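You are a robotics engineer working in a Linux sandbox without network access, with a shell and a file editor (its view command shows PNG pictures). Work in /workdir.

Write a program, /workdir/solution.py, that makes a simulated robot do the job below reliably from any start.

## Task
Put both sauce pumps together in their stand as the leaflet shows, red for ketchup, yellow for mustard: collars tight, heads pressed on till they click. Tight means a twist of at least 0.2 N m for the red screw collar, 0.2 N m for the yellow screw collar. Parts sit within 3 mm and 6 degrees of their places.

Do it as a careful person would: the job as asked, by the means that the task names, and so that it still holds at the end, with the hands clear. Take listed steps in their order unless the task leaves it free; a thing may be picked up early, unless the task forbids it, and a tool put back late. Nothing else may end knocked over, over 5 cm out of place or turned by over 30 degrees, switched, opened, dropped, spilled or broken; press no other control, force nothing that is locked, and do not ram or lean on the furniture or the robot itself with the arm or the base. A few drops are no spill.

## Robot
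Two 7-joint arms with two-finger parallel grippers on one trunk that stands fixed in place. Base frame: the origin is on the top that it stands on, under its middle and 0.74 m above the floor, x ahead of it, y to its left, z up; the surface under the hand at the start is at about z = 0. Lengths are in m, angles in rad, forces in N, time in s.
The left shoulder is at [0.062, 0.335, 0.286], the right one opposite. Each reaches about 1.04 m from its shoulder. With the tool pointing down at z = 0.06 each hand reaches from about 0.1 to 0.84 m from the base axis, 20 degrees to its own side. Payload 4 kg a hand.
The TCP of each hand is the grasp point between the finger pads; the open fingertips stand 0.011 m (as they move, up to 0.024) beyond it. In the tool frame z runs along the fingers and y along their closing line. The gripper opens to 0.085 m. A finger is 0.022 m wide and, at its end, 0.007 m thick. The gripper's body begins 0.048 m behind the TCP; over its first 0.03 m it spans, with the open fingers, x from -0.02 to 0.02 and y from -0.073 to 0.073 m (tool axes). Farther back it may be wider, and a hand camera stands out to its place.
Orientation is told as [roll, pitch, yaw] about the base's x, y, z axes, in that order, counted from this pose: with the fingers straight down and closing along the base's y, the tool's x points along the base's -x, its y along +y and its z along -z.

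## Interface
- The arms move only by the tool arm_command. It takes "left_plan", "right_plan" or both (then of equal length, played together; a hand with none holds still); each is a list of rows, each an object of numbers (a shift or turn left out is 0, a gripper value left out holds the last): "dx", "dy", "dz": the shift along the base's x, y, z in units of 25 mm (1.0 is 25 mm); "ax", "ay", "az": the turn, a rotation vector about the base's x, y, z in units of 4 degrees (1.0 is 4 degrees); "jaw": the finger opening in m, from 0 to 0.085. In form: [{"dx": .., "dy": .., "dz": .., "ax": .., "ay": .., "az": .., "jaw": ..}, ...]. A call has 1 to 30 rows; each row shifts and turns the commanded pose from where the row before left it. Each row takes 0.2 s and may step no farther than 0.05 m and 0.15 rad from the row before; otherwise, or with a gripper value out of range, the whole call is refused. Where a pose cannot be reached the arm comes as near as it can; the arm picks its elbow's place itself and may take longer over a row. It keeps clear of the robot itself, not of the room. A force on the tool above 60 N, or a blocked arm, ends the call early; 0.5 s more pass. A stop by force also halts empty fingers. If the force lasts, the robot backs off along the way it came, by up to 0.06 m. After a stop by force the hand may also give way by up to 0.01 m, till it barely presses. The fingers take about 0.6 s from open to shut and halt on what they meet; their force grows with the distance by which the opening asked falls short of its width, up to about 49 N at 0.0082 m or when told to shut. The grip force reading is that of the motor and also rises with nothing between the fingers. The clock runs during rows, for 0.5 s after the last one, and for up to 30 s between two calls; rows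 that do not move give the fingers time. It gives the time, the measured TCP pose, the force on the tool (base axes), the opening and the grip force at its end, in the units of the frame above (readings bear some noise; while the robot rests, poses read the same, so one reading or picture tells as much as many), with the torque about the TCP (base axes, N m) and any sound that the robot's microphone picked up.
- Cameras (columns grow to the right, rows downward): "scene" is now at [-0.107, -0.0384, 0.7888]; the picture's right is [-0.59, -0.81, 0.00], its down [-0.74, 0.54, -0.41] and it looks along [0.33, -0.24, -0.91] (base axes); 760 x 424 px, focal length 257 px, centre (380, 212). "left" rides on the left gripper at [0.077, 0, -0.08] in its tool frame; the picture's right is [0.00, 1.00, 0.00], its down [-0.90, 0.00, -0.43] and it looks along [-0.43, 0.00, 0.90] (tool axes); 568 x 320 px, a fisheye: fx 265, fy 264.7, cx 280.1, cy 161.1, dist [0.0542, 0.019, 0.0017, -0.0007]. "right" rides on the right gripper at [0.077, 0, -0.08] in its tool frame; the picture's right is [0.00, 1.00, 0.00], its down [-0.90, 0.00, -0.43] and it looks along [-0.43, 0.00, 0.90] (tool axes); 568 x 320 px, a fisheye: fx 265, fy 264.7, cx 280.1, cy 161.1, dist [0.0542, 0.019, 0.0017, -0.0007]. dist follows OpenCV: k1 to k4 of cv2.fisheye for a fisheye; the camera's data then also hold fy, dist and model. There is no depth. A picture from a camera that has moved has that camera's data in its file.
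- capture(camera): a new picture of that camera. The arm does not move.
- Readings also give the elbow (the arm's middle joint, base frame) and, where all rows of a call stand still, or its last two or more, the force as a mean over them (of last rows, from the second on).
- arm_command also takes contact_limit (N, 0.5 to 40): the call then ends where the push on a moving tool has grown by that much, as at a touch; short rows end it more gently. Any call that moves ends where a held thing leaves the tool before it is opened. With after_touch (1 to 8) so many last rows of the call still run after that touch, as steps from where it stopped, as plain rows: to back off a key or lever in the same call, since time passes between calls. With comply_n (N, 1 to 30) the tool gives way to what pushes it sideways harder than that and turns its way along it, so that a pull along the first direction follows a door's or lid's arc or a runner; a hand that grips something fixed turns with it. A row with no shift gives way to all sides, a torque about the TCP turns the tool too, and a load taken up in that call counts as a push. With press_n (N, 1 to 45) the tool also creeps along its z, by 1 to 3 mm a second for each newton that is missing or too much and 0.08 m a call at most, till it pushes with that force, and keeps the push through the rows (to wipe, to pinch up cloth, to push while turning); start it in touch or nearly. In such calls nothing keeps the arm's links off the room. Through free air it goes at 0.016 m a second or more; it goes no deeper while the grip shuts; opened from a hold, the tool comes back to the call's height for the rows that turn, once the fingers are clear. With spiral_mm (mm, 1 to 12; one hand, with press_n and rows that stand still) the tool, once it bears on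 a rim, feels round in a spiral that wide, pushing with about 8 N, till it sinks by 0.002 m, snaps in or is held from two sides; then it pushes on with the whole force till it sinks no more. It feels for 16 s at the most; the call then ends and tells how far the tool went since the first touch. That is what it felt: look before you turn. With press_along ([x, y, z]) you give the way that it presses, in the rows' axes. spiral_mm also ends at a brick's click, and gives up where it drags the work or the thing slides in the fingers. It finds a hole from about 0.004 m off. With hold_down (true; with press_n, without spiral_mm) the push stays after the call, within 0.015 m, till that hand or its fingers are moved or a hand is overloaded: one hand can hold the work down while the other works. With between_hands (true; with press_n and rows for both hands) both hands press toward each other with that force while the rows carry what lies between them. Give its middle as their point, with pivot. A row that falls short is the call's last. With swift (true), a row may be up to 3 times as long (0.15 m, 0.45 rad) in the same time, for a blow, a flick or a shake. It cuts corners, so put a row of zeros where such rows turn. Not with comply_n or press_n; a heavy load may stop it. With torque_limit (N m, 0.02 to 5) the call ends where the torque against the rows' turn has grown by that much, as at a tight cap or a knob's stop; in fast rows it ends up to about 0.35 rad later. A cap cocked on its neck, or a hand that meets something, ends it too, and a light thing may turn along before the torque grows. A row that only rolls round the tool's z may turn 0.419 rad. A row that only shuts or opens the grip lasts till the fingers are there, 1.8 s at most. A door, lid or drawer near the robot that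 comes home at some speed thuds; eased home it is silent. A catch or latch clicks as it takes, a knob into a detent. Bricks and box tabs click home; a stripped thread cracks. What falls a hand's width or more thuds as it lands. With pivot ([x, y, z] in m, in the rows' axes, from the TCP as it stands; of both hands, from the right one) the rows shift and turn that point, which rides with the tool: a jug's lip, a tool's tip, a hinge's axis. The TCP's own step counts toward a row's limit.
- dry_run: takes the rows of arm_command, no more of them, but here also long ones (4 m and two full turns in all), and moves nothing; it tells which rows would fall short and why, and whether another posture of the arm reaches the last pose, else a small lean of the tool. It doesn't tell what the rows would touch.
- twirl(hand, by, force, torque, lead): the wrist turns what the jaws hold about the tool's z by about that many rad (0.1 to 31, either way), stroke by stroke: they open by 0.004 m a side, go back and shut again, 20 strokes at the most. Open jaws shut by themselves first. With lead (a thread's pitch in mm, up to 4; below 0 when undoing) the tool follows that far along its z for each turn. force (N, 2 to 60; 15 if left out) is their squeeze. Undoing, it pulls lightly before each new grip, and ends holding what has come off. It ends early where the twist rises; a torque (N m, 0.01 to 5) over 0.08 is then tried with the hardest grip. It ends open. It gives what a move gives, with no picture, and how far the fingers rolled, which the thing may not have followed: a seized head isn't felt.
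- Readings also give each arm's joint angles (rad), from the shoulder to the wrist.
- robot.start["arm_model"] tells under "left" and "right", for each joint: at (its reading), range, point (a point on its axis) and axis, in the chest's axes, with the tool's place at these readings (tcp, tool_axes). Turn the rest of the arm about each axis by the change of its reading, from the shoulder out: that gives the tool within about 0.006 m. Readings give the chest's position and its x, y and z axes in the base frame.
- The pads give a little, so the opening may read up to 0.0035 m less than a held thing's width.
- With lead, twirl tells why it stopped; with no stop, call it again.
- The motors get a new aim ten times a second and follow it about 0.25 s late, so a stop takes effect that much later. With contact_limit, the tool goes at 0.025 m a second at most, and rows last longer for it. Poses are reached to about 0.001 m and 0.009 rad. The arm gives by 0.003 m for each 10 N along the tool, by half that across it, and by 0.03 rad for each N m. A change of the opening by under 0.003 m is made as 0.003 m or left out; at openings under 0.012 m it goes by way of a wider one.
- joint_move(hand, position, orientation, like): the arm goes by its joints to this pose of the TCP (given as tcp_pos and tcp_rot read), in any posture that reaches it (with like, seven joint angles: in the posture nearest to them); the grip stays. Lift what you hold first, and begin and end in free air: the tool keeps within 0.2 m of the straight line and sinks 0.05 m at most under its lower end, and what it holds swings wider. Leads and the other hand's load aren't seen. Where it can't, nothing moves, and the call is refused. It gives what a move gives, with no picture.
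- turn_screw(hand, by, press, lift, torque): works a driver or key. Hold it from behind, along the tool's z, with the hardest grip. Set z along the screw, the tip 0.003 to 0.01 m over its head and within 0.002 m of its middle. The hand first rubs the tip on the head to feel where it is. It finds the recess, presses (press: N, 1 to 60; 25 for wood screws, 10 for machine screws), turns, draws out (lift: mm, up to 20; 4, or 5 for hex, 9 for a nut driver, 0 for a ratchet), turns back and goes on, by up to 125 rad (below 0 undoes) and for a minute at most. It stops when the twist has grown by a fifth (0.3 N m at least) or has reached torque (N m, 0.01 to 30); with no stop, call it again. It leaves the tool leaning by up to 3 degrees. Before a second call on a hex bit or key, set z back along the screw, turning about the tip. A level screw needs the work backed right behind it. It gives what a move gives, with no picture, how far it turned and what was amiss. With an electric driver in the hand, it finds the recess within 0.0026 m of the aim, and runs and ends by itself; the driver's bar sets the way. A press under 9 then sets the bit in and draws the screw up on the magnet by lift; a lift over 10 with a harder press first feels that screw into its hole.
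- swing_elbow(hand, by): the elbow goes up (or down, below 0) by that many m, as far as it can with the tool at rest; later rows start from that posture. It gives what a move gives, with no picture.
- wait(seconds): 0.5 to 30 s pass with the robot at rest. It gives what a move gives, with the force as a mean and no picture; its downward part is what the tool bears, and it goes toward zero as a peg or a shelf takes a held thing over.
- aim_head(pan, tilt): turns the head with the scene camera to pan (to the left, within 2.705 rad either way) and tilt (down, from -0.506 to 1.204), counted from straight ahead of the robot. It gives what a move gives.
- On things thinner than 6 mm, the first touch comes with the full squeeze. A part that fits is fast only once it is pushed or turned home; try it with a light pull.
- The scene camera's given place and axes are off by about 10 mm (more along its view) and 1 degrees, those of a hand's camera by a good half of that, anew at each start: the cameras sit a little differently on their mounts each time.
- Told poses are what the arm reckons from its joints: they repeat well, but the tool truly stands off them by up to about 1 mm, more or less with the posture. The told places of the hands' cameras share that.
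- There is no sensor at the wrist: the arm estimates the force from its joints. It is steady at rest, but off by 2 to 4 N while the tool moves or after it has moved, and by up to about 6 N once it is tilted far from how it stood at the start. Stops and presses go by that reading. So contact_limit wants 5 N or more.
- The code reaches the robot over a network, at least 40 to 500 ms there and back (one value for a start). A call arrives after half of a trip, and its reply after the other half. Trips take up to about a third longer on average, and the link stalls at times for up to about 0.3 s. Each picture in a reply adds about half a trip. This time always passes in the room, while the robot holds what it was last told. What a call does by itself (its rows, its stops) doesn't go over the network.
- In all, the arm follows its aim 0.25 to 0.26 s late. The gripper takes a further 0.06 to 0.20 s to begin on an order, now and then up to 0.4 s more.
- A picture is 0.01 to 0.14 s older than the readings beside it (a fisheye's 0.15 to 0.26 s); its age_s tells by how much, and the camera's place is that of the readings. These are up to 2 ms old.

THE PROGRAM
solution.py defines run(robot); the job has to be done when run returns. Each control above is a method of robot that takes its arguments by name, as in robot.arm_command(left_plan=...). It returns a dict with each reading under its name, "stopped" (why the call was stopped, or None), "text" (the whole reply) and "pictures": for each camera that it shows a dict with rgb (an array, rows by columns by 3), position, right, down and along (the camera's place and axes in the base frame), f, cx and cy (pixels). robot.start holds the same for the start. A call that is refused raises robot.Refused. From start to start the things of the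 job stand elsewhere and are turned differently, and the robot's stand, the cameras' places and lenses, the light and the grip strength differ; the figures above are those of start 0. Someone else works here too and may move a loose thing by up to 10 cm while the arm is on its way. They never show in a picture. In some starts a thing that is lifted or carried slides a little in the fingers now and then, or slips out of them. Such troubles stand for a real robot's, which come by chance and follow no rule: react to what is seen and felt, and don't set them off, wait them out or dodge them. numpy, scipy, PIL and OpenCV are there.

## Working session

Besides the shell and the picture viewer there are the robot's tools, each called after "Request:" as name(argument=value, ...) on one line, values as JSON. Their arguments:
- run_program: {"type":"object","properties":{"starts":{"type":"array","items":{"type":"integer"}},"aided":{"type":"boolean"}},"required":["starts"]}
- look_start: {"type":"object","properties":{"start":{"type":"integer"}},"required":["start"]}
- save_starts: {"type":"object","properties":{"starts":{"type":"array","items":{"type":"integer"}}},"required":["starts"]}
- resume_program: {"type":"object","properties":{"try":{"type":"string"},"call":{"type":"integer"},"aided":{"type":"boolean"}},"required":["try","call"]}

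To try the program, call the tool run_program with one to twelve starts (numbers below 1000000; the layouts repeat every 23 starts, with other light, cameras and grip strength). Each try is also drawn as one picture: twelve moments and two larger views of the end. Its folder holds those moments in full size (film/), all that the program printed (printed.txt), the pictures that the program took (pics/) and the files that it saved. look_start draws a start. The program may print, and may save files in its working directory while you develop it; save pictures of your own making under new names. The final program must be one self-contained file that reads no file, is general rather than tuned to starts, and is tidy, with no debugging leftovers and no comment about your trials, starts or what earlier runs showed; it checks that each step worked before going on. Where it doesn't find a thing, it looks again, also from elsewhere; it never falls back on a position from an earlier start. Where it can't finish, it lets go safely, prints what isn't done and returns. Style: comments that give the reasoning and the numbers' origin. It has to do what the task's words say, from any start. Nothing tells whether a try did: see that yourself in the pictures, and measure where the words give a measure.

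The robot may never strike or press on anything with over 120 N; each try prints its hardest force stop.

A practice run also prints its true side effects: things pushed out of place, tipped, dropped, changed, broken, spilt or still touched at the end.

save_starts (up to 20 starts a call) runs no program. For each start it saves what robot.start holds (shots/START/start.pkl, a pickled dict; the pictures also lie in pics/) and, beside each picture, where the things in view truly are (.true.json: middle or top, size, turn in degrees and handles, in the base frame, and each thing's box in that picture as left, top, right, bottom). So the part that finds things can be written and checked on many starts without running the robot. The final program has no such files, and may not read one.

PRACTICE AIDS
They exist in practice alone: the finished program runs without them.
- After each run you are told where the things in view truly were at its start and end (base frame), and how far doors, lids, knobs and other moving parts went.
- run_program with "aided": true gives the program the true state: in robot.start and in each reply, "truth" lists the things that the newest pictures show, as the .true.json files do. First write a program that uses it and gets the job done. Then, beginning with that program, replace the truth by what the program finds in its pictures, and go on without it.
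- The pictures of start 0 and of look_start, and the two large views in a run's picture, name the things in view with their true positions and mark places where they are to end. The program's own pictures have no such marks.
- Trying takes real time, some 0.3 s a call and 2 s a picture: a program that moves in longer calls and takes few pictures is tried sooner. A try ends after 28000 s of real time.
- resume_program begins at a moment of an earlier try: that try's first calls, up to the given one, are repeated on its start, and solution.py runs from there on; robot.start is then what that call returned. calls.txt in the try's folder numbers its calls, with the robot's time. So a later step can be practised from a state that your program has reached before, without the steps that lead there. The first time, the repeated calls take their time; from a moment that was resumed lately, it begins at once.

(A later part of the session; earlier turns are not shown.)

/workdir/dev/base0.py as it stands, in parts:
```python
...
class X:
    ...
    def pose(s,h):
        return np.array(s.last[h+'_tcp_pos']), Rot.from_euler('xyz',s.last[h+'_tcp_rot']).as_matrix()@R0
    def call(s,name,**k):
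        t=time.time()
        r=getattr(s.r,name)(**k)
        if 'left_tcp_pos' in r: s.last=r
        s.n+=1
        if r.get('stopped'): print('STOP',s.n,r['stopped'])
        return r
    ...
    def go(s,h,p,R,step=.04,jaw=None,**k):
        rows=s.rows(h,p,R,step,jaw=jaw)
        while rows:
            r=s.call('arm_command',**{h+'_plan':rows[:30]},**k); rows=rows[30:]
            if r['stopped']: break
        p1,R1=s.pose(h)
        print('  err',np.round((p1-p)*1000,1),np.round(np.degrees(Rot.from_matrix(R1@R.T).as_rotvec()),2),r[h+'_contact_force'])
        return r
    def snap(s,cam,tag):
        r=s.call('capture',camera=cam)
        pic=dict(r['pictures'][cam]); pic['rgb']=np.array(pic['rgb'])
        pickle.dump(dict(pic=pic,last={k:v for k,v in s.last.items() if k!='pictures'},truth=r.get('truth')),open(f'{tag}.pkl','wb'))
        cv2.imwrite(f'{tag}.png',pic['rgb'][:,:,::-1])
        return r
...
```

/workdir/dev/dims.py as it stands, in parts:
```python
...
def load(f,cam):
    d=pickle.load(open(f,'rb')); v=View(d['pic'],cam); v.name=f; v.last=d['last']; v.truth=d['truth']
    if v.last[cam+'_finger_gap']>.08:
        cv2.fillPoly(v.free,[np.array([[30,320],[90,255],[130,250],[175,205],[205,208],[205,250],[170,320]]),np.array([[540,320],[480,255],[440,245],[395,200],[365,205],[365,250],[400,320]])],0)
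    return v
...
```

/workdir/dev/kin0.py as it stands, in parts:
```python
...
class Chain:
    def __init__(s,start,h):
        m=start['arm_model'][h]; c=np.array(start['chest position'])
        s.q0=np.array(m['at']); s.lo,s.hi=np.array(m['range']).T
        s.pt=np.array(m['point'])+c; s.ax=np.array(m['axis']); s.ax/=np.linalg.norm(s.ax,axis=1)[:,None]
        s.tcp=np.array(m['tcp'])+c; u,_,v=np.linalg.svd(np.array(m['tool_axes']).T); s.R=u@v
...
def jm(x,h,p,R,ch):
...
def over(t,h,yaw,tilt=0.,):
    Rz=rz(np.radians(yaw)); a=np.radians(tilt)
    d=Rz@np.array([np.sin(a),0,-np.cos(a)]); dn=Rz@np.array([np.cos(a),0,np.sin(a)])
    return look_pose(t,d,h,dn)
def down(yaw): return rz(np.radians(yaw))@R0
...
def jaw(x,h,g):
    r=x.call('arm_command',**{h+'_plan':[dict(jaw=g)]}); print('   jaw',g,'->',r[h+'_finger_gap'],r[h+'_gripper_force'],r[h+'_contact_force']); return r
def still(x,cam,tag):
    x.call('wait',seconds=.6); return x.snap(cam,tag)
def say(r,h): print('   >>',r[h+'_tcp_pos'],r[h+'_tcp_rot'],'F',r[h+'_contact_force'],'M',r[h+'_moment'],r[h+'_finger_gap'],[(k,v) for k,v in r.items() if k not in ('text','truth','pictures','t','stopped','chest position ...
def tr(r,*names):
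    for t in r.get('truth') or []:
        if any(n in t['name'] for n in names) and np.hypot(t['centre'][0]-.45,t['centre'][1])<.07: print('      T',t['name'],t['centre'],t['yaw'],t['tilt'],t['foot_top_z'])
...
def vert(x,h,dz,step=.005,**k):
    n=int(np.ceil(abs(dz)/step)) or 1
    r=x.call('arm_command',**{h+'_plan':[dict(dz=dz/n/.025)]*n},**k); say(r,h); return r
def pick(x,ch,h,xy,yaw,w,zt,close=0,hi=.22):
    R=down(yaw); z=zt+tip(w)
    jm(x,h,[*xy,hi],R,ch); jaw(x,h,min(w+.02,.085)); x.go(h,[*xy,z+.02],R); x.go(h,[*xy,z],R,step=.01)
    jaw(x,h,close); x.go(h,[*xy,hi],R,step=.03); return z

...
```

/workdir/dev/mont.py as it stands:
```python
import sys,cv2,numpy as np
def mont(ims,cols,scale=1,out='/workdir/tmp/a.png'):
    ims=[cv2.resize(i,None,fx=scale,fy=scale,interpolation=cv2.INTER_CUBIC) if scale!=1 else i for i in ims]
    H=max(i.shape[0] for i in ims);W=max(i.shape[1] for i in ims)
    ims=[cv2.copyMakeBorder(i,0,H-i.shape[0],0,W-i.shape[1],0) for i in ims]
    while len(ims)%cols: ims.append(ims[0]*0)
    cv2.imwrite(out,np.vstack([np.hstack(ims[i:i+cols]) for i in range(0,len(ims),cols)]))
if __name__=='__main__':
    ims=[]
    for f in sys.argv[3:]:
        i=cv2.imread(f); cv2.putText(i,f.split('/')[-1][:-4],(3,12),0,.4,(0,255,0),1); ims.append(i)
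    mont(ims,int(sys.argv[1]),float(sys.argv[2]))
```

View /workdir/start0/pics/000_scene.png

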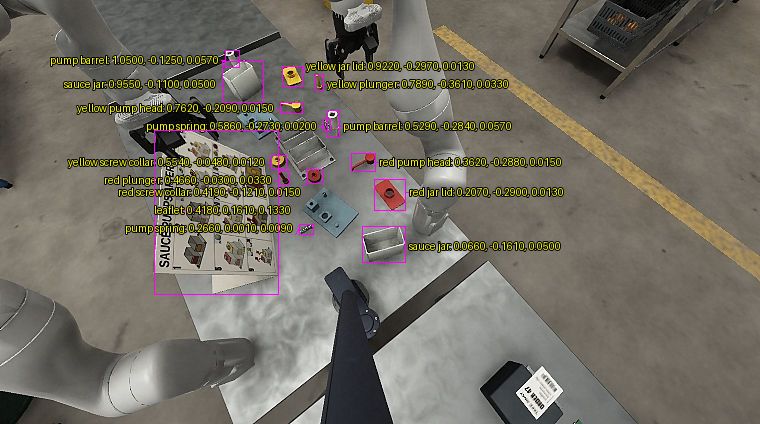

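```bash
cd /workdir && cat dev/base0.py dev/kin0.py > solution.py && cat >> solution.py <<'E'

def press(x,h,n,rows=2,**k):
    r=x.call('arm_command',**{h+'_plan':[{'dz':0}]*rows},press_n=n,**k); say(r,h); x.cmd[h]=x.pose(h); return r
def run(robot):
    x=X(robot)
    r=x.call('wait',seconds=.5)
    st=pickle.load(open('/workdir/shots/3/start.pkl','rb')) if False else robot.start
    print(list(st.keys()))
E
sed -n 1,20p runs/009_start3/printed.txt; python3 dev/mont.py 2 1.5 runs/009_start3/plunger_over.png runs/009_start3/plunger_in.png runs/009_start3/spring_post.png runs/009_start3/barrel_post.png
```

```text
   jaw 0.078 -> 0.0779 0.0 [2.4, 1.6, -1.5]
  err [-0.1  0.1  0.1] [0.   0.   0.07] [0.5, 0.5, 2.4]
  err [-0.4  0.2 -0.1] [ 0.02 -0.11  0.01] [1.7, 1.3, 2.2]
   jaw 0 -> 0.058 39.2 [1.3, 1.7, 2.8]
  err [-0.8  0.1  0.7] [ 0.02 -0.17  0.01] [0.2, 0.6, -0.1]
===== jar 7
  err [0.5 0.  0.2] [ 0.23 -0.11 -0.11] [1.5, -0.9, 0.5]
      T sauce jar [0.45, -0.002, 0.111] -90.0 0 [0.061, 0.161]
   >> [0.4505, -0.0021, 0.095] [0.004, -0.003, -0.021] F [3.7, -0.2, 8.1] M [0.54, 0.38, 0.95] 0.058 [('the right tool went since the first touch', [-0.0001, -0.0009, -0.0009])]
   short by -0.0007676706731428312 took 20.9
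      T sauce jar [0.45, -0.002, 0.056] -91.0 0 [0.006, 0.106]
   jaw 0.07 -> 0.07 0.1 [0.7, 1.2, 0.8]
  err [-1.3 -1.5 -5. ] [-0.17  0.17 -1.78] [0.5, 2.0, -0.8]
      T sauce jar [0.45, -0.002, 0.056] -91.0 0 [0.006, 0.106]
  resync
  err [-0.3  0.6  0.2] [ 0.29 -0.11 -0.11] [-0.1, 3.3, 0.1]
   jaw 0.05500000000000001 -> 0.0547 0.0 [0.6, 0.9, 0.5]
  err [ 1.  -0.3  0.3] [ 0.24 -0.19 -0.3 ] [0.7, 1.0, -0.6]
  err [-0.4 -0.1 -0.3] [ 0.19 -0.18 -0.19] [1.5, 1.1, 0.8]
   jaw 0 -> 0.0356 40.2 [1.5, 1.2, 1.1]
```

View /workdir/tmp/a.png

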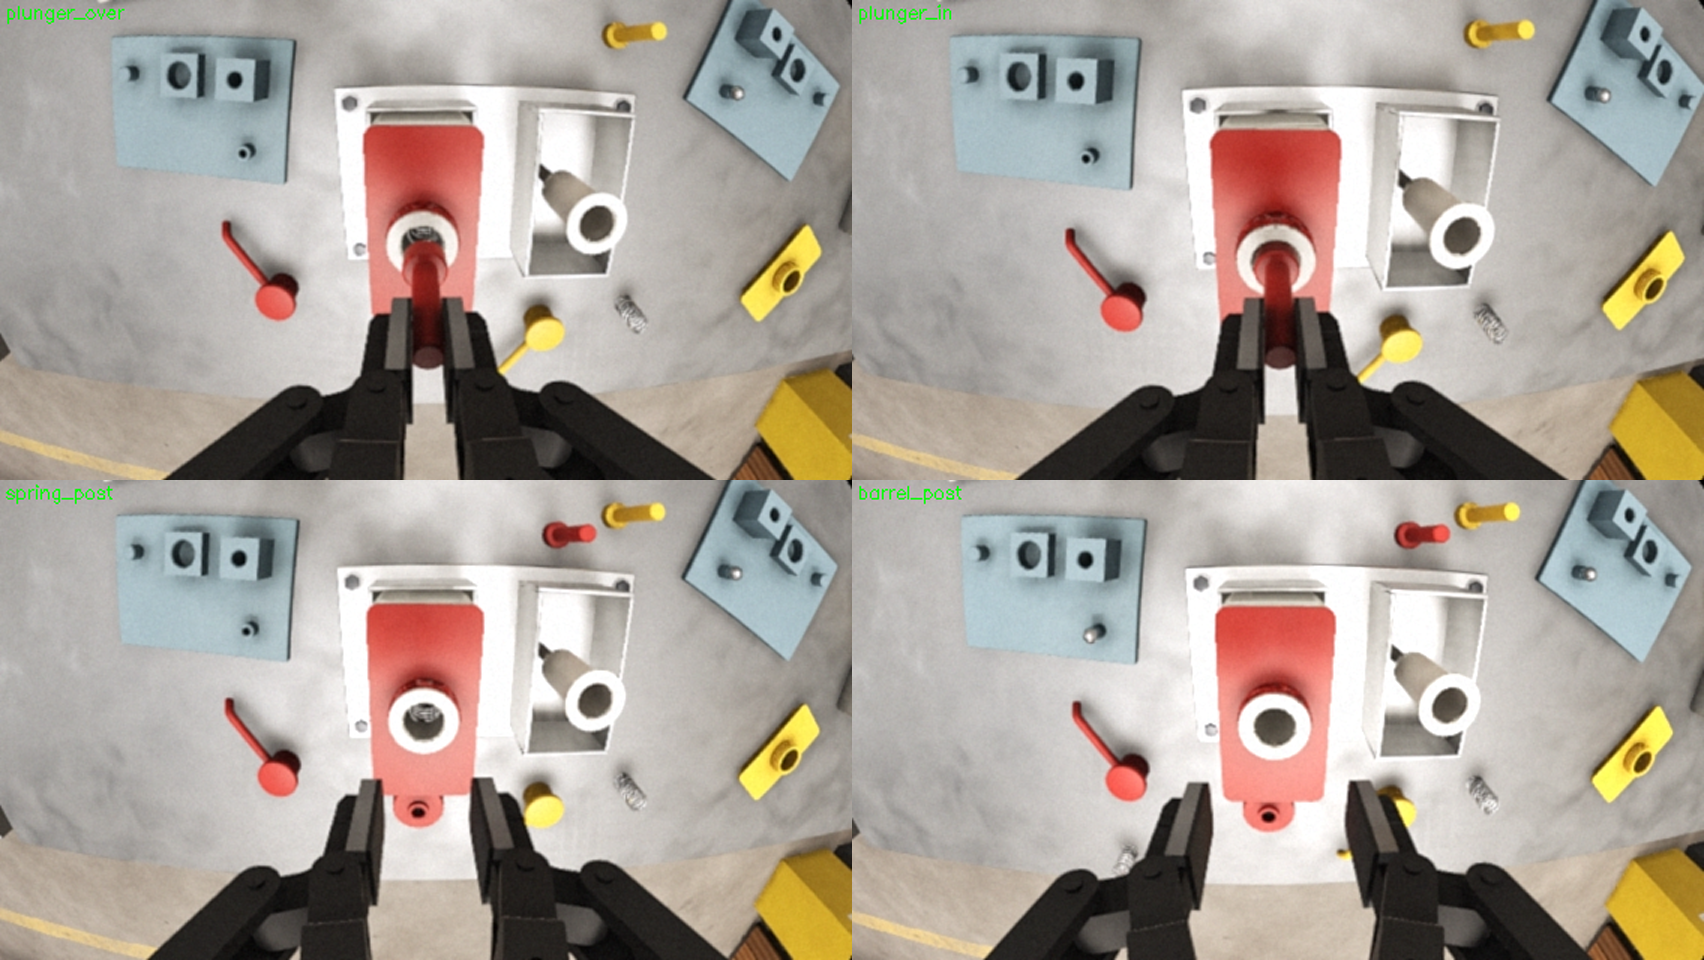

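```bash
cd /workdir && python3 - <<'E'
import pickle
s=pickle.load(open('shots/3/start.pkl','rb'))
d={k:s[k] for k in ('arm_model','chest position')}
open('dev/st3.py','w').write('ST3='+repr(d)+'\n')
print(d)
E
cat dev/base0.py dev/kin0.py dev/st3.py > solution.py && cat >> solution.py <<'E'

def press(x,h,n,rows=2,**k):
    r=x.call('arm_command',**{h+'_plan':[{'dz':0}]*rows},press_n=n,**k); say(r,h); x.cmd[h]=x.pose(h); return r
def run(robot):
    r=robot.wait(seconds=.5)
    class R_: pass
    robot_start=r
    x=X.__new__(X); x.r=robot; x.last=r; x.n=1; x.cmd={h:x.pose(h) for h in ('left','right')}
    ch={h:Chain(ST3,h) for h in ('left','right')}; h='right'
    B=np.array([.45,-.002])
    for i in range(6):
        r=vert(x,h,-.003,step=.001,contact_limit=6); r=x.call('wait',seconds=.5); say(r,h)
        if r[h+'_contact_force'][2]>8: break
    tr(still(x,h,'p1'),'red','barrel','spring','ball')
    jaw(x,h,.03); x.cmd[h]=x.pose(h)
    tr(still(x,h,'p2'),'red','barrel','spring','ball')
    p=x.pose(h)[0]; x.go(h,p+[0,0,.06],down(0))
    jaw(x,h,.085)
    for i,yaw in enumerate((0,-90)):
        p,R=over([*B,.15],.14,yaw,30); jm(x,h,p,R,ch); tr(still(x,h,f'stem{i}'),'red','barrel','spring','ball')
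    x.go(h,[*B,.3],R)
    z=pick(x,ch,h,(.585,-.007),0,.045,.005,hi=.3)
    jm(x,h,[*B,.3],down(0),ch); print(z,x.n)
E
```

```text
{'arm_model': {'left': {'at': [2.23559, -0.51976, 1.36555, 1.62159, 0.50999, 1.6263, 2.27277], 'range': [[-3.05433, 3.05433], [-2.19911, 2.19911], [-3.05433, 3.05433], [0.03491, 2.53073], [-3.05433, 3.05433], [-2.04204, 2.04204], [-3.05433, 3.05433]], 'point': [[0.06, 0.33, -0.1283], [0.0642, 0.3267, 0.0], [0.1337, 0.405, 0.1826], [0.1938, 0.4838, 0.3683], [0.3239, 0.3215, 0.3833], [0.3921, 0.2406, 0.3894], [0.3923, 0.2405, 0.2219]], 'axis': [[0.0, 0.0, -1.0], [0.787, -0.6169, 0.0], [0.3064, 0.3909, 0.868], [0.6846, 0.5431, -0.4862], [0.645, -0.7621, 0.057], [0.7632, 0.6461, 0.0013], [0.002, -0.0003, -1.0]], 'slides': [False, False, False, False, False, False, False], 'tcp': [0.3925, 0.2404, 0.0799], 'tool_axes': [[-1.0, -0.0004, -0.002], [-0.0004, 1.0, -0.0003], [0.002, -0.0003, -1.0]]}, 'right': {'at': [-0.0281, 0.35116, -0.71279, 1.43152, 0.22829, 1.44304, 2.45882], 'range': [[-3.05433, 3.05433], [-2.19911, 2.19911], [-3.05433, 3.05433], [0.03491, 2.53073], [-3.05433, 3.05433], [-2.04204, 2.04204], [-3.05433, 3.05433]], 'point': [[0.06, -0.33, -0.1283], [0.0598, -0.3354, 0.0], [0.132, -0.3438, 0.1976], [0.2005, -0.3409, 0.3966], [0.3571, -0.2054, 0.3714], [0.4385, -0.139, 0.358], [0.4383, -0.1388, 0.1905]], 'axis': [[0.0, 0.0, 1.0], [0.0281, 0.9996, 0.0], [-0.3438, 0.0097, -0.939], [-0.5925, 0.7736, 0.2249], [-0.7692, -0.6262, 0.1274], [-0.6313, 0.7756, 0.0004], [0.0002, -0.0004, 1.0]], 'slides': [False, False, False, False, False, False, False], 'tcp': [0.4383, -0.1387, 0.0485], 'tool_axes': [[-1.0, -0.0003, 0.0002], [-0.0003, 1.0, 0.0004], [-0.0002, 0.0004, -1.0]]}}, 'chest position': [-0.0001, 0.0, 0.2857]}
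```

Request:
resume_program(try="runs/009_start3", call=104, aided=true)

```text
start 3: the program ran to its end; ended at 265 s after 34 calls; force stops 0; side effects: sauce collar red is still touched; picture: runs/010_start3/film.png
truly, at the start (base frame, m): sauce jar middle [0.294, -0.386, 0.05], turned -172.0 degrees; red jar lid middle [0.598, -0.379, 0.013], turned 163.0 degrees; pump barrel middle [0.389, -0.365, 0.057], turned 174.0 degrees; valve ball middle [0.422, -0.134, 0.027], turned 81.0 degrees; pump spring middle [0.649, -0.152, 0.02], turned -33.0 degrees; red plunger middle [0.356, 0.096, 0.033], turned 62.0 degrees; sauce jar middle [0.474, 0.531, 0.05], turned -6.0 degrees; yellow jar lid middle [0.547, 0.391, 0.013], turned 53.0 degrees; pump barrel middle [0.443, 0.088, 0.063], turned -40.0 degrees; valve ball middle [0.369, 0.247, 0.027], turned 67.0 degrees; pump spring middle [0.573, 0.191, 0.02], turned 35.0 degrees; yellow plunger middle [0.338, 0.143, 0.033], turned 103.0 degrees; red screw collar middle [0.585, -0.007, 0.012], turned -53.0 degrees; red pump head middle [0.522, -0.144, 0.015], turned -57.0 degrees; yellow screw collar middle [0.386, 0.502, 0.012], turned 43.0 degrees; yellow pump head middle [0.61, 0.088, 0.015], turned 56.0 degrees
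truly, at the end (base frame, m): sauce jar middle [0.45, -0.002, 0.056], turned -90.0 degrees; red jar lid middle [0.45, -0.002, 0.112], turned 89.0 degrees; pump barrel middle [0.45, -0.002, 0.071], turned -165.0 degrees; valve ball middle [0.45, -0.002, 0.073], turned 88.0 degrees; pump spring middle [0.45, -0.001, 0.089], turned -33.0 degrees; red plunger middle [0.45, -0.002, 0.143], turned -119.0 degrees; sauce jar middle [0.474, 0.531, 0.05], turned -6.0 degrees; yellow jar lid middle [0.547, 0.391, 0.013], turned 53.0 degrees; pump barrel middle [0.443, 0.088, 0.063], turned -40.0 degrees; valve ball middle [0.369, 0.247, 0.027], turned 67.0 degrees; pump spring middle [0.573, 0.191, 0.02], turned 35.0 degrees; yellow plunger middle [0.338, 0.143, 0.033], turned 103.0 degrees; red screw collar middle [0.45, -0.002, 0.285], turned -53.0 degrees; red pump head middle [0.522, -0.144, 0.015], turned -57.0 degrees; yellow screw collar middle [0.386, 0.502, 0.012], turned 43.0 degrees; yellow pump head middle [0.61, 0.088, 0.015], turned 56.0 degrees
2, -0.003, -0.003] F [0.7, -0.4, 5.4] M [0.08, 0.04, 0.06] 0.0108 []
   >> [0.4501, -0.0017, 0.1851] [-0.002, -0.003, -0.003] F [0.4, -0.8, 6.1] M [0.04, 0.03, 0.0] 0.0108 []
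   >> [0.4501, -0.0017, 0.185] [-0.002, -0.003, -0.003] F [0.4, -0.6, 6.1] M [0.03, 0.03, 0.01] 0.0108 []
   >> [0.4506, -0.0018, 0.1819] [-0.002, -0.002, -0.002] F [-0.2, -0.5, 6.3] M [-0.07, 0.06, -0.02] 0.0108 []
   >> [0.4506, -0.0018, 0.1818] [-0.002, -0.002, -0.002] F [-0.1, -0.5, 6.3] M [-0.06, 0.05, -0.03] 0.0108 []
   >> [0.4505, -0.0016, 0.1793] [-0.002, -0.002, -0.002] F [0.2, -1.0, 6.4] M [0.05, 0.11, -0.02] 0.0108 []
   >> [0.4505, -0.0016, 0.1793] [-0.002, -0.002, -0.002] F [0.3, -0.9, 6.3] M [0.05, 0.12, -0.02] 0.0108 []
      T red jar lid [0.45, -0.002, 0.112] 89.0 0 [0.099, 0.124]
      T pump barrel [0.45, -0.002, 0.071] -165.0 0 [0.014, 0.127]
      T valve ball [0.45, -0.002, 0.073] 88.0 66 [0.065, 0.082]
      T pump spring [0.45, -0.001, 0.089] -33.0 0 [0.069, 0.109]
      T red plunger [0.45, -0.002, 0.143] -119.0 0 [0.11, 0.176]
   jaw 0.03 -> 0.0304 0.0 [0.6, 0.2, -0.1]
      T red jar lid [0.45, -0.002, 0.112] 89.0 0 [0.099, 0.124]
      T pump barrel [0.45, -0.002, 0.071] -165.0 0 [0.014, 0.127]
      T valve ball [0.45, -0.002, 0.073] 88.0 66 [0.065, 0.082]
      T pump spring [0.45, -0.001, 0.089] -33.0 0 [0.069, 0.109]
      T red plunger [0.45, -0.002, 0.143] -119.0 0 [0.11, 0.176]
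  err [-0.7 -0.6 -2.9] [-0.11 -0.11 -0.17] [2.0, 0.8, 0.6]
   jaw 0.085 -> 0.0848 0.0 [2.3, 0.7, 1.0]
      T red jar lid [0.45, -0.002, 0.112] 89.0 0 [0.099, 0.124]
      T pump barrel [0.45, -0.002, 0.071] -165.0 0 [0.014, 0.127]
      T valve ball [0.45, -0.002, 0.073] 88.0 66 [0.065, 0.082]
      T pump spring [0.45, -0.001, 0.089] -33.0 0 [0.069, 0.109]
      T red plunger [0.45, -0.002, 0.143] -119.0 0 [0.11, 0.176]
      T red jar lid [0.45, -0.002, 0.112] 89.0 0 [0.099, 0.124]
      T pump barrel [0.45, -0.002, 0.071] -165.0 0 [0.014, 0.127]
      T valve ball [0.45, -0.002, 0.073] 88.0 66 [0.065, 0.082]
      T pump spring [0.45, -0.001, 0.089] -33.0 0 [0.069, 0.109]
      T red plunger [0.45, -0.002, 0.143] -119.0 0 [0.11, 0.176]
  err [-0.8  0.2  0.5] [ 0.24 -0.06 -0.12] [1.0, 1.9, 1.4]
   jaw 0.065 -> 0.0648 0.0 [0.3, 1.6, 0.7]
  err [0.3 0.  0.4] [-0.17 -0.11 -0.11] [0.1, -0.8, 1.4]
  err [ 0.2 -0.2  0.1] [-0.29  0.   -0.11] [-0.6, 1.2, 2.6]
   jaw 0 -> 0.0445 39.2 [0.1, 1.2, 2.6]
  err [-0.8 -0.5 -0.1] [-0.29  0.11 -0.11] [0.6, 0.3, 0.6]
0.027190999263515852 34
```

```bash
cd /workdir && head -14 runs/010_start3/printed.txt; tail -3 runs/010_start3/calls.txt; python3 dev/mont.py 2 1.5 runs/010_start3/stem0.png runs/010_start3/stem1.png runs/008_start3/collar0.png runs/008_start3/collar1.png
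```

```text
   >> [0.4503, -0.0017, 0.1925] [-0.002, -0.002, -0.002] F [-1.4, -1.4, 2.6] M [0.22, -0.2, -0.01] 0.0108 []
   >> [0.4503, -0.0017, 0.1925] [-0.002, -0.002, -0.002] F [-1.3, -1.3, 2.6] M [0.21, -0.18, -0.01] 0.0108 []
   >> [0.4506, -0.0014, 0.1915] [-0.002, -0.002, -0.003] F [-1.3, -1.7, 6.5] M [0.14, -0.07, -0.01] 0.0108 []
   >> [0.4506, -0.0014, 0.1915] [-0.002, -0.002, -0.002] F [-1.2, -1.7, 6.4] M [0.15, -0.08, 0.0] 0.0108 []
   >> [0.4504, -0.0018, 0.1878] [-0.002, -0.003, -0.003] F [0.6, -0.6, 5.6] M [0.09, 0.03, 0.07] 0.0108 []
   >> [0.4504, -0.0018, 0.1877] [-0.002, -0.003, -0.003] F [0.7, -0.4, 5.4] M [0.08, 0.04, 0.06] 0.0108 []
   >> [0.4501, -0.0017, 0.1851] [-0.002, -0.003, -0.003] F [0.4, -0.8, 6.1] M [0.04, 0.03, 0.0] 0.0108 []
   >> [0.4501, -0.0017, 0.185] [-0.002, -0.003, -0.003] F [0.4, -0.6, 6.1] M [0.03, 0.03, 0.01] 0.0108 []
   >> [0.4506, -0.0018, 0.1819] [-0.002, -0.002, -0.002] F [-0.2, -0.5, 6.3] M [-0.07, 0.06, -0.02] 0.0108 []
   >> [0.4506, -0.0018, 0.1818] [-0.002, -0.002, -0.002] F [-0.1, -0.5, 6.3] M [-0.06, 0.05, -0.03] 0.0108 []
   >> [0.4505, -0.0016, 0.1793] [-0.002, -0.002, -0.002] F [0.2, -1.0, 6.4] M [0.05, 0.11, -0.02] 0.0108 []
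   >> [0.4505, -0.0016, 0.1793] [-0.002, -0.002, -0.002] F [0.3, -0.9, 6.3] M [0.05, 0.12, -0.02] 0.0108 []
      T red jar lid [0.45, -0.002, 0.112] 89.0 0 [0.099, 0.124]
      T pump barrel [0.45, -0.002, 0.071] -165.0 0 [0.014, 0.127]
136 259.5 s arm_command
137 262.2 s arm_command
138 264.6 s joint_move
```

View /workdir/tmp/a.png

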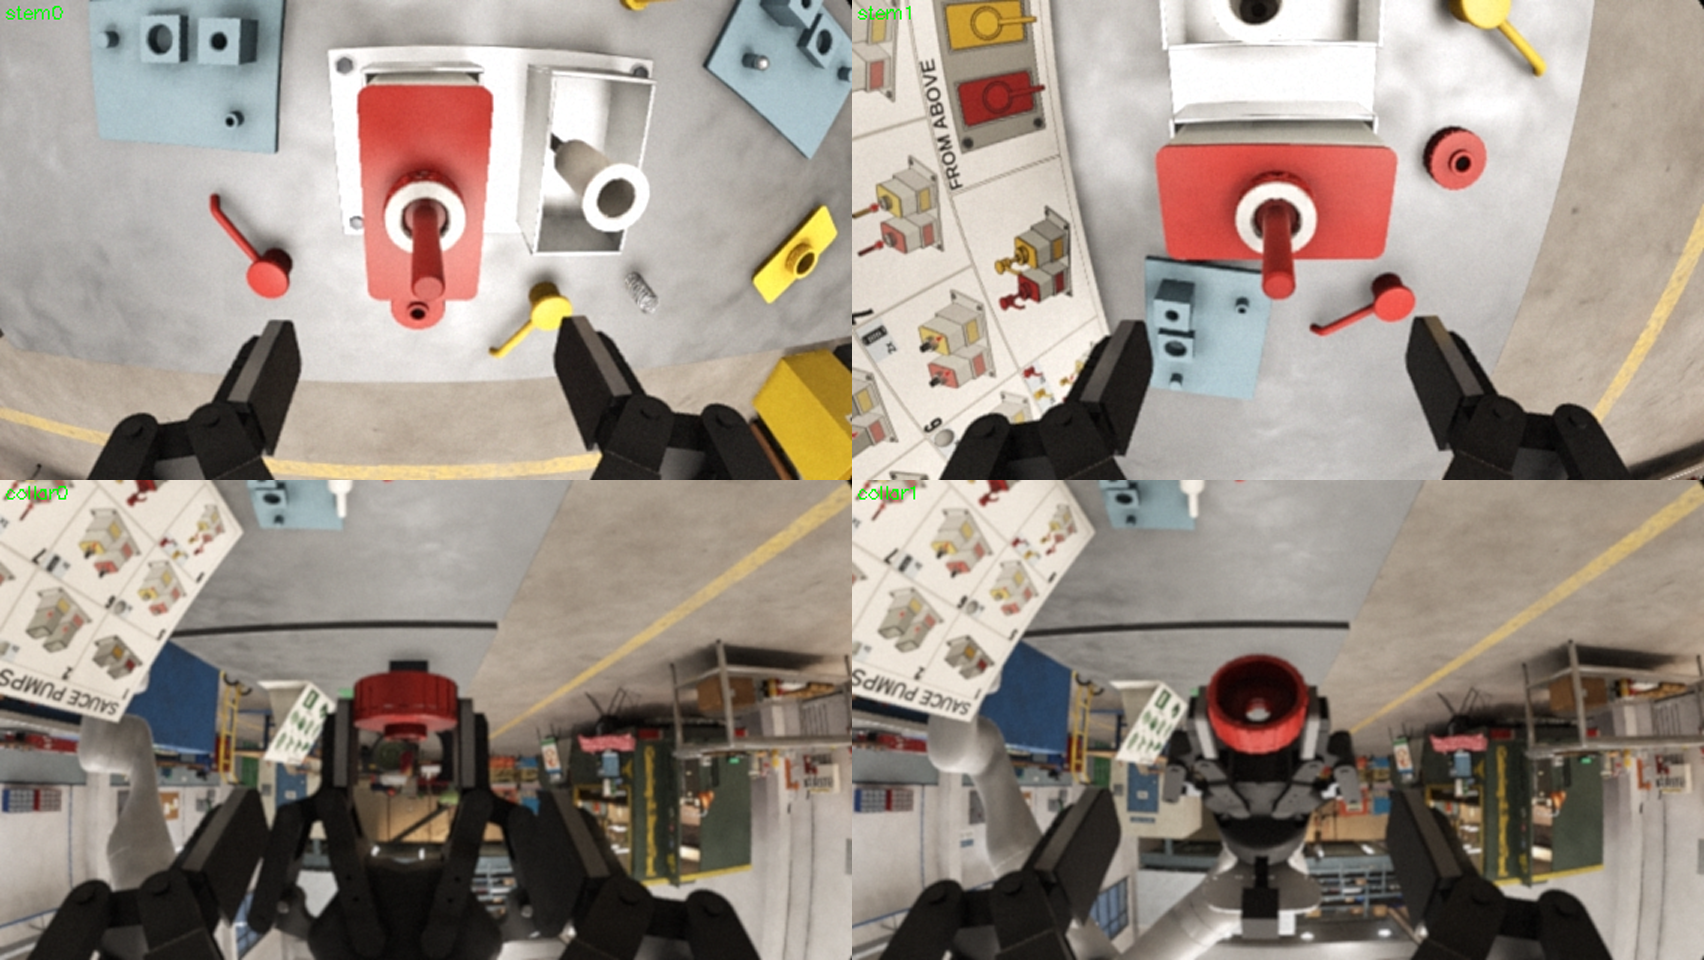

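```bash
cd /workdir && cat > dev/res0.py <<'E'
def press(x,h,n,rows=2,**k):
    r=x.call('arm_command',**{h+'_plan':[{'dz':0}]*rows},press_n=n,**k); say(r,h); x.cmd[h]=x.pose(h); return r
def resume(robot):
    r=robot.wait(seconds=.5)
    x=X.__new__(X); x.r=robot; x.last=r; x.n=1; x.cmd={h:x.pose(h) for h in ('left','right')}
    return x,{h:Chain(ST3,h) for h in ('left','right')}
E
cat dev/base0.py dev/kin0.py dev/st3.py dev/res0.py > solution.py && cat >> solution.py <<'E'
def run(robot):
    x,ch=resume(robot); h='right'
    B=np.array([.45,-.002]); x.cmd[h]=(np.array([*B,.3]),down(0))
    x.go(h,[*B,.21],down(0)); tr(still(x,h,'c0'),'collar')
    x.go(h,[*B,.192],down(0),step=.01); tr(still(x,h,'c1'),'collar','plunger')
    for i in range(14):
        r=vert(x,h,-.004,step=.002,contact_limit=6); r=x.call('wait',seconds=.5); print('      F',r[h+'_tcp_pos'],r[h+'_contact_force'])
        if r[h+'_contact_force'][2]>7: break
    tr(still(x,h,'c2'),'collar','plunger')
    print(x.n)
    r=x.call('twirl',hand=h,by=20,lead=3,torque=.35); say(r,h); print(r['text'][:600])
    tr(still(x,h,'c3'),'collar','plunger','lid','barrel','spring')
E
```

```text
(no output)
```

Request:
resume_program(try="runs/010_start3", call=138, aided=true)

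```text
start 3: the program ran to its end; ended at 366 s after 40 calls; force stops 0; side effects: none; picture: runs/011_start3/film.png
truly, at the start (base frame, m): sauce jar middle [0.294, -0.386, 0.05], turned -172.0 degrees; red jar lid middle [0.598, -0.379, 0.013], turned 163.0 degrees; pump barrel middle [0.389, -0.365, 0.057], turned 174.0 degrees; valve ball middle [0.422, -0.134, 0.027], turned 81.0 degrees; pump spring middle [0.649, -0.152, 0.02], turned -33.0 degrees; red plunger middle [0.356, 0.096, 0.033], turned 62.0 degrees; sauce jar middle [0.474, 0.531, 0.05], turned -6.0 degrees; yellow jar lid middle [0.547, 0.391, 0.013], turned 53.0 degrees; pump barrel middle [0.443, 0.088, 0.063], turned -40.0 degrees; valve ball middle [0.369, 0.247, 0.027], turned 67.0 degrees; pump spring middle [0.573, 0.191, 0.02], turned 35.0 degrees; yellow plunger middle [0.338, 0.143, 0.033], turned 103.0 degrees; red screw collar middle [0.585, -0.007, 0.012], turned -53.0 degrees; red pump head middle [0.522, -0.144, 0.015], turned -57.0 degrees; yellow screw collar middle [0.386, 0.502, 0.012], turned 43.0 degrees; yellow pump head middle [0.61, 0.088, 0.015], turned 56.0 degrees
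truly, at the end (base frame, m): sauce jar middle [0.451, -0.002, 0.056], turned -89.0 degrees; red jar lid middle [0.451, -0.002, 0.112], turned 89.0 degrees; pump barrel middle [0.45, -0.002, 0.071], turned -165.0 degrees; red plunger middle [0.45, -0.002, 0.143], turned -119.0 degrees; sauce jar middle [0.474, 0.531, 0.05], turned -6.0 degrees; yellow jar lid middle [0.547, 0.391, 0.013], turned 53.0 degrees; pump barrel middle [0.443, 0.088, 0.063], turned -40.0 degrees; valve ball middle [0.369, 0.247, 0.027], turned 67.0 degrees; pump spring middle [0.573, 0.191, 0.02], turned 35.0 degrees; yellow plunger middle [0.338, 0.143, 0.033], turned 103.0 degrees; red screw collar middle [0.451, -0.002, 0.125], turned -59.0 degrees; red pump head middle [0.522, -0.144, 0.015], turned -57.0 degrees; yellow screw collar middle [0.386, 0.502, 0.012], turned 43.0 degrees; yellow pump head middle [0.61, 0.088, 0.015], turned 56.0 degrees; drying board middle [0.384, -0.178, 0.02], turned 81.0 degrees; leaflet middle [0.197, -0.047, 0.133], turned 88.0 degrees
.0019, 0.1478] [-0.002, -0.003, -0.002] F [0.9, 2.6, 0.0] M [-0.39, 0.08, 0.02] 0.0436 []
      F [0.4499, -0.0019, 0.1481] [0.9, 2.5, 0.0]
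   >> [0.4498, -0.0017, 0.1466] [-0.002, -0.002, -0.002] F [-0.2, 1.6, 4.6] M [-0.35, 0.12, 0.06] 0.0436 []
      F [0.4498, -0.0017, 0.1466] [-0.2, 1.6, 4.5]
STOP 32 stopped in row 2 (right hand): the force on the tool changed by as much as was asked; the commanded pose now lies on the row's line, as far along as the tool got
   >> [0.4496, -0.0019, 0.1466] [-0.004, -0.002, -0.002] F [0.3, 1.7, 1.2] M [-0.24, 0.09, 0.01] 0.0436 [('stopped in row 2 (right hand)', "the force on the tool changed by as much as was asked; the commanded pose now lies on the row's line, as far along as the tool got")]
      F [0.4497, -0.0018, 0.1466] [0.3, 1.6, 0.8]
STOP 34 stopped in row 2 (right hand): the force on the tool changed by as much as was asked; the commanded pose now lies on the row's line, as far along as the tool got
   >> [0.4497, -0.0017, 0.1466] [-0.002, -0.002, -0.002] F [0.5, 2.1, 0.6] M [-0.27, 0.07, 0.03] 0.0436 [('stopped in row 2 (right hand)', "the force on the tool changed by as much as was asked; the commanded pose now lies on the row's line, as far along as the tool got")]
      F [0.4497, -0.0017, 0.1466] [0.6, 2.1, 0.4]
      T red plunger [0.45, -0.001, 0.143] -119.0 0 [0.11, 0.176]
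      T red screw collar [0.45, -0.002, 0.131] -46.0 0 [0.119, 0.143]
37
STOP 38 the twist at the wrist rose to the torque asked for
   >> [0.4505, -0.0021, 0.141] [0.002, -0.002, -2.384] F [0.5, 1.3, 1.3] M [-0.12, 0.03, 0.05] 0.0648 [('fingers rolled', 12.374), ('strokes', 6)]
t: 364.5
left_tcp_pos: [0.2998, 0.5495, 0.4003]
left_tcp_rot: [0.0, 0.002, 0.002]
left_contact_force: [-1.6, -0.8, -1.0]
left_mean force: [-1.37, -0.85, -0.93]
left_moment: [0.18, -0.27, 0.08]
left_finger_gap: 0.0851
left_gripper_force: 0.0
left_joint angles: [0.578, -0.003, 1.346, 1.562, 0.003, 1.581, -2.375]
left_elbow: [0.0699, 0.336, 0.7071]
right_tcp_pos: [0.4505, -0.0021, 0.141]
right_tcp_rot: [0.002, -0.002, -2.384]
right_contact_force: [0.5, 1.3, 1.3]
right_mean force: [0.52, 1.27, 1.32]
right_moment: [-0.12, 0.03, 0.05]
right_finger_gap: 0.0648
right_gripper_force: 0.0
right_joint ang
      T red jar lid [0.451, -0.002, 0.112] 89.0 0 [0.099, 0.124]
      T pump barrel [0.45, -0.002, 0.071] -165.0 0 [0.014, 0.127]
      T red plunger [0.45, -0.002, 0.143] -119.0 0 [0.11, 0.176]
      T red screw collar [0.451, -0.002, 0.125] -59.0 0 [0.113, 0.137]
```

```bash
cd /workdir && cut -c1-200 runs/011_start3/printed.txt | head -50; tail -5 runs/011_start3/calls.txt; python3 dev/mont.py 2 1.5 runs/011_start3/c[0-3].png
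```

```text
  err [0.1 0.  0. ] [-0.11 -0.17 -0.17] [1.7, 0.7, 0.4]
      T red screw collar [0.45, -0.002, 0.194] -46.0 0 [0.182, 0.206]
  err [ 0.2 -0.1 -0.5] [-0.23 -0.17 -0.11] [1.0, 0.3, 1.1]
      T red plunger [0.45, -0.002, 0.143] -119.0 0 [0.11, 0.176]
      T red screw collar [0.45, -0.002, 0.176] -46.0 0 [0.164, 0.188]
   >> [0.45, -0.0022, 0.1878] [-0.002, -0.003, -0.002] F [0.6, 0.7, 1.6] M [-0.1, 0.04, 0.07] 0.0436 []
      F [0.45, -0.0022, 0.1881] [0.6, 0.8, 1.6]
   >> [0.4503, -0.0021, 0.1836] [-0.002, -0.003, -0.002] F [1.0, 0.3, 0.5] M [0.07, 0.08, 0.04] 0.0436 []
      F [0.4503, -0.0021, 0.184] [0.9, 0.3, 0.5]
   >> [0.4501, -0.002, 0.1798] [-0.004, -0.002, -0.002] F [0.5, 0.1, 0.8] M [0.01, 0.12, 0.1] 0.0436 []
      F [0.4502, -0.0019, 0.1802] [0.6, 0.0, 0.9]
   >> [0.4502, -0.002, 0.1759] [-0.002, -0.003, -0.002] F [1.7, -0.7, 1.3] M [0.16, 0.23, -0.04] 0.0436 []
      F [0.45, -0.002, 0.1758] [1.6, -0.6, 1.2]
   >> [0.4502, -0.0017, 0.1719] [-0.002, -0.003, -0.002] F [1.0, -0.8, 1.2] M [0.21, 0.11, 0.0] 0.0436 []
      F [0.4503, -0.0017, 0.1723] [1.0, -0.8, 1.2]
   >> [0.4498, -0.0019, 0.1678] [-0.002, -0.002, -0.002] F [0.4, 1.0, 1.4] M [0.02, 0.09, 0.02] 0.0436 []
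      F [0.4501, -0.0018, 0.1682] [0.5, 1.0, 1.4]
   >> [0.4501, -0.0018, 0.1636] [-0.002, -0.003, -0.002] F [1.9, 2.3, 1.1] M [-0.32, 0.22, 0.06] 0.0436 []
      F [0.4501, -0.0018, 0.1639] [2.0, 2.2, 1.1]
   >> [0.4502, -0.0015, 0.1601] [-0.002, -0.003, -0.002] F [1.8, 1.6, 1.0] M [-0.2, 0.28, 0.09] 0.0436 []
      F [0.4502, -0.0016, 0.1603] [1.8, 1.7, 1.0]
   >> [0.4503, -0.0015, 0.1565] [-0.004, -0.003, -0.002] F [1.9, 3.1, 1.1] M [-0.38, 0.29, 0.07] 0.0436 []
      F [0.4503, -0.0015, 0.1565] [1.9, 3.0, 1.0]
   >> [0.4501, -0.0019, 0.1521] [-0.002, -0.003, -0.002] F [0.3, 2.9, 0.2] M [-0.46, -0.06, 0.04] 0.0436 []
      F [0.4501, -0.002, 0.1524] [0.3, 2.8, 0.0]
   >> [0.4498, -0.0019, 0.1478] [-0.002, -0.003, -0.002] F [0.9, 2.6, 0.0] M [-0.39, 0.08, 0.02] 0.0436 []
      F [0.4499, -0.0019, 0.1481] [0.9, 2.5, 0.0]
   >> [0.4498, -0.0017, 0.1466] [-0.002, -0.002, -0.002] F [-0.2, 1.6, 4.6] M [-0.35, 0.12, 0.06] 0.0436 []
      F [0.4498, -0.0017, 0.1466] [-0.2, 1.6, 4.5]
STOP 32 stopped in row 2 (right hand): the force on the tool changed by as much as was asked; the commanded pose now lies on the row's line, as far along as the tool got
   >> [0.4496, -0.0019, 0.1466] [-0.004, -0.002, -0.002] F [0.3, 1.7, 1.2] M [-0.24, 0.09, 0.01] 0.0436 [('stopped in row 2 (right hand)', "the force on the tool changed by as much as was asked; the c
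      F [0.4497, -0.0018, 0.1466] [0.3, 1.6, 0.8]
STOP 34 stopped in row 2 (right hand): the force on the tool changed by as much as was asked; the commanded pose now lies on the row's line, as far along as the tool got
   >> [0.4497, -0.0017, 0.1466] [-0.002, -0.002, -0.002] F [0.5, 2.1, 0.6] M [-0.27, 0.07, 0.03] 0.0436 [('stopped in row 2 (right hand)', "the force on the tool changed by as much as was asked; the c
      F [0.4497, -0.0017, 0.1466] [0.6, 2.1, 0.4]
      T red plunger [0.45, -0.001, 0.143] -119.0 0 [0.11, 0.176]
      T red screw collar [0.45, -0.002, 0.131] -46.0 0 [0.119, 0.143]
37
STOP 38 the twist at the wrist rose to the torque asked for
   >> [0.4505, -0.0021, 0.141] [0.002, -0.002, -2.384] F [0.5, 1.3, 1.3] M [-0.12, 0.03, 0.05] 0.0648 [('fingers rolled', 12.374), ('strokes', 6)]
t: 364.5
left_tcp_pos: [0.2998, 0.5495, 0.4003]
left_tcp_rot: [0.0, 0.002, 0.002]
left_contact_force: [-1.6, -0.8, -1.0]
left_mean force: [-1.37, -0.85, -0.93]
left_moment: [0.18, -0.27, 0.08]
left_finger_gap: 0.0851
left_gripper_force: 0.0
left_joint angles: [0.578, -0.003, 1.346, 1.562, 0.003, 1.581, -2.375]
left_elbow: [0.0699, 0.336, 0.7071]
174 305.8 s wait
175 306.0 s capture
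176 364.5 s twirl
177 365.8 s wait
178 366.0 s capture
```

View /workdir/tmp/a.png

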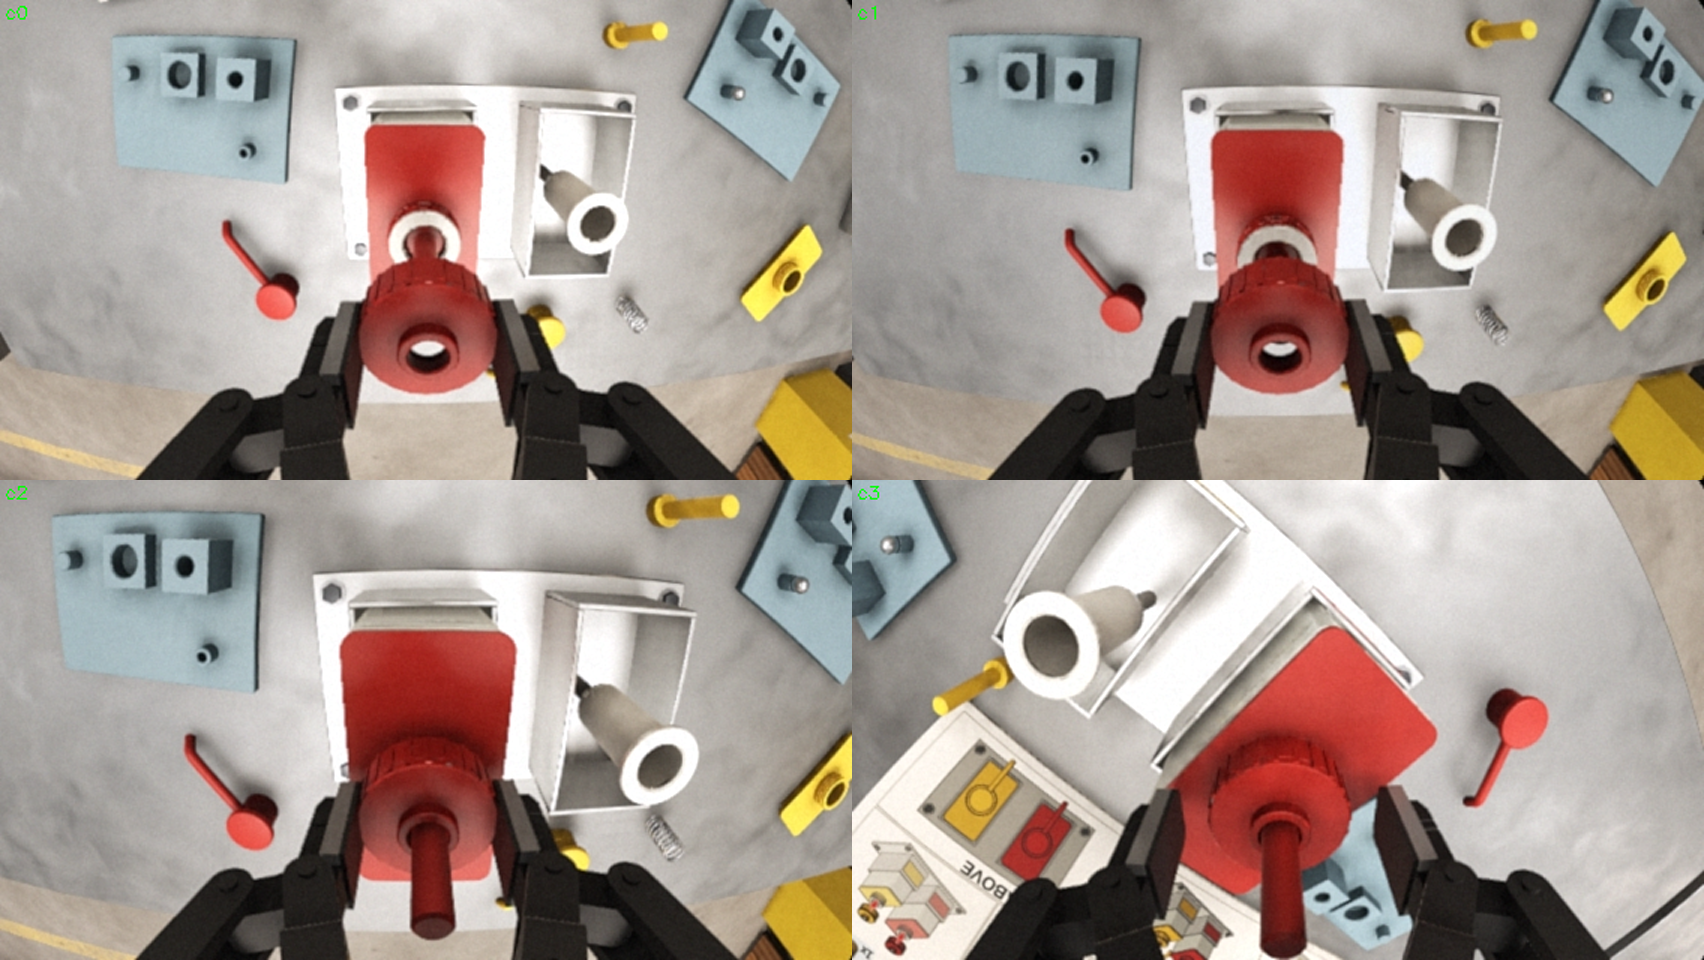

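```bash
cd /workdir && cat dev/base0.py dev/kin0.py dev/st3.py dev/res0.py > solution.py && cat >> solution.py <<'E'
def run(robot):
    x,ch=resume(robot); h='right'
    B=np.array([.4503,-.002])
    p,R=x.pose(h); x.go(h,p+[0,0,.12],R)
    z=pick(x,ch,h,(.5476,-.1274),33,.035,.012,hi=.3); print('z',z)
    jm(x,h,[*B,.3],down(180),ch)
    x.go(h,[*B,z+.195],down(180)); tr(still(x,h,'h0'),'head','plunger')
    x.go(h,[*B,z+.180],down(180),step=.01); tr(still(x,h,'h1'),'head','plunger'); print('call',x.n)
    for i in range(24):
        r=x.call('arm_command',**{h+'_plan':[dict(dz=-.003/.025),{},{},{}]}); print('   F',round(r[h+'_tcp_pos'][2]-z,4),r[h+'_contact_force'],[(k,v) for k,v in r.items() if 'sound' in k or 'click' in k or 'hear' in k])
        if 'click' in r['text']: print(r['text'][-400:],list(r))
        if i%3==2: tr(x.snap(h,f'k{i}'),'head','plunger','spring')
        if r[h+'_contact_force'][2]>45: break
    tr(still(x,h,'h2'),'head','plunger')
    r=x.call('arm_command',**{h+'_plan':[dict(dz=.003/.025)]*4}); say(r,h)
    tr(still(x,h,'h3'),'head','plunger')
    jaw(x,h,.06)
    tr(still(x,h,'h4'),'head','plunger')
    p,R=x.pose(h); x.go(h,p+[0,0,.08],R); tr(still(x,h,'h5'),'head','plunger','collar')
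    p,R=over([*B,.15],.18,90,55); jm(x,h,p,R,ch); tr(still(x,h,'h6'),'head','plunger','collar')
E
```

```text
(no output)
```

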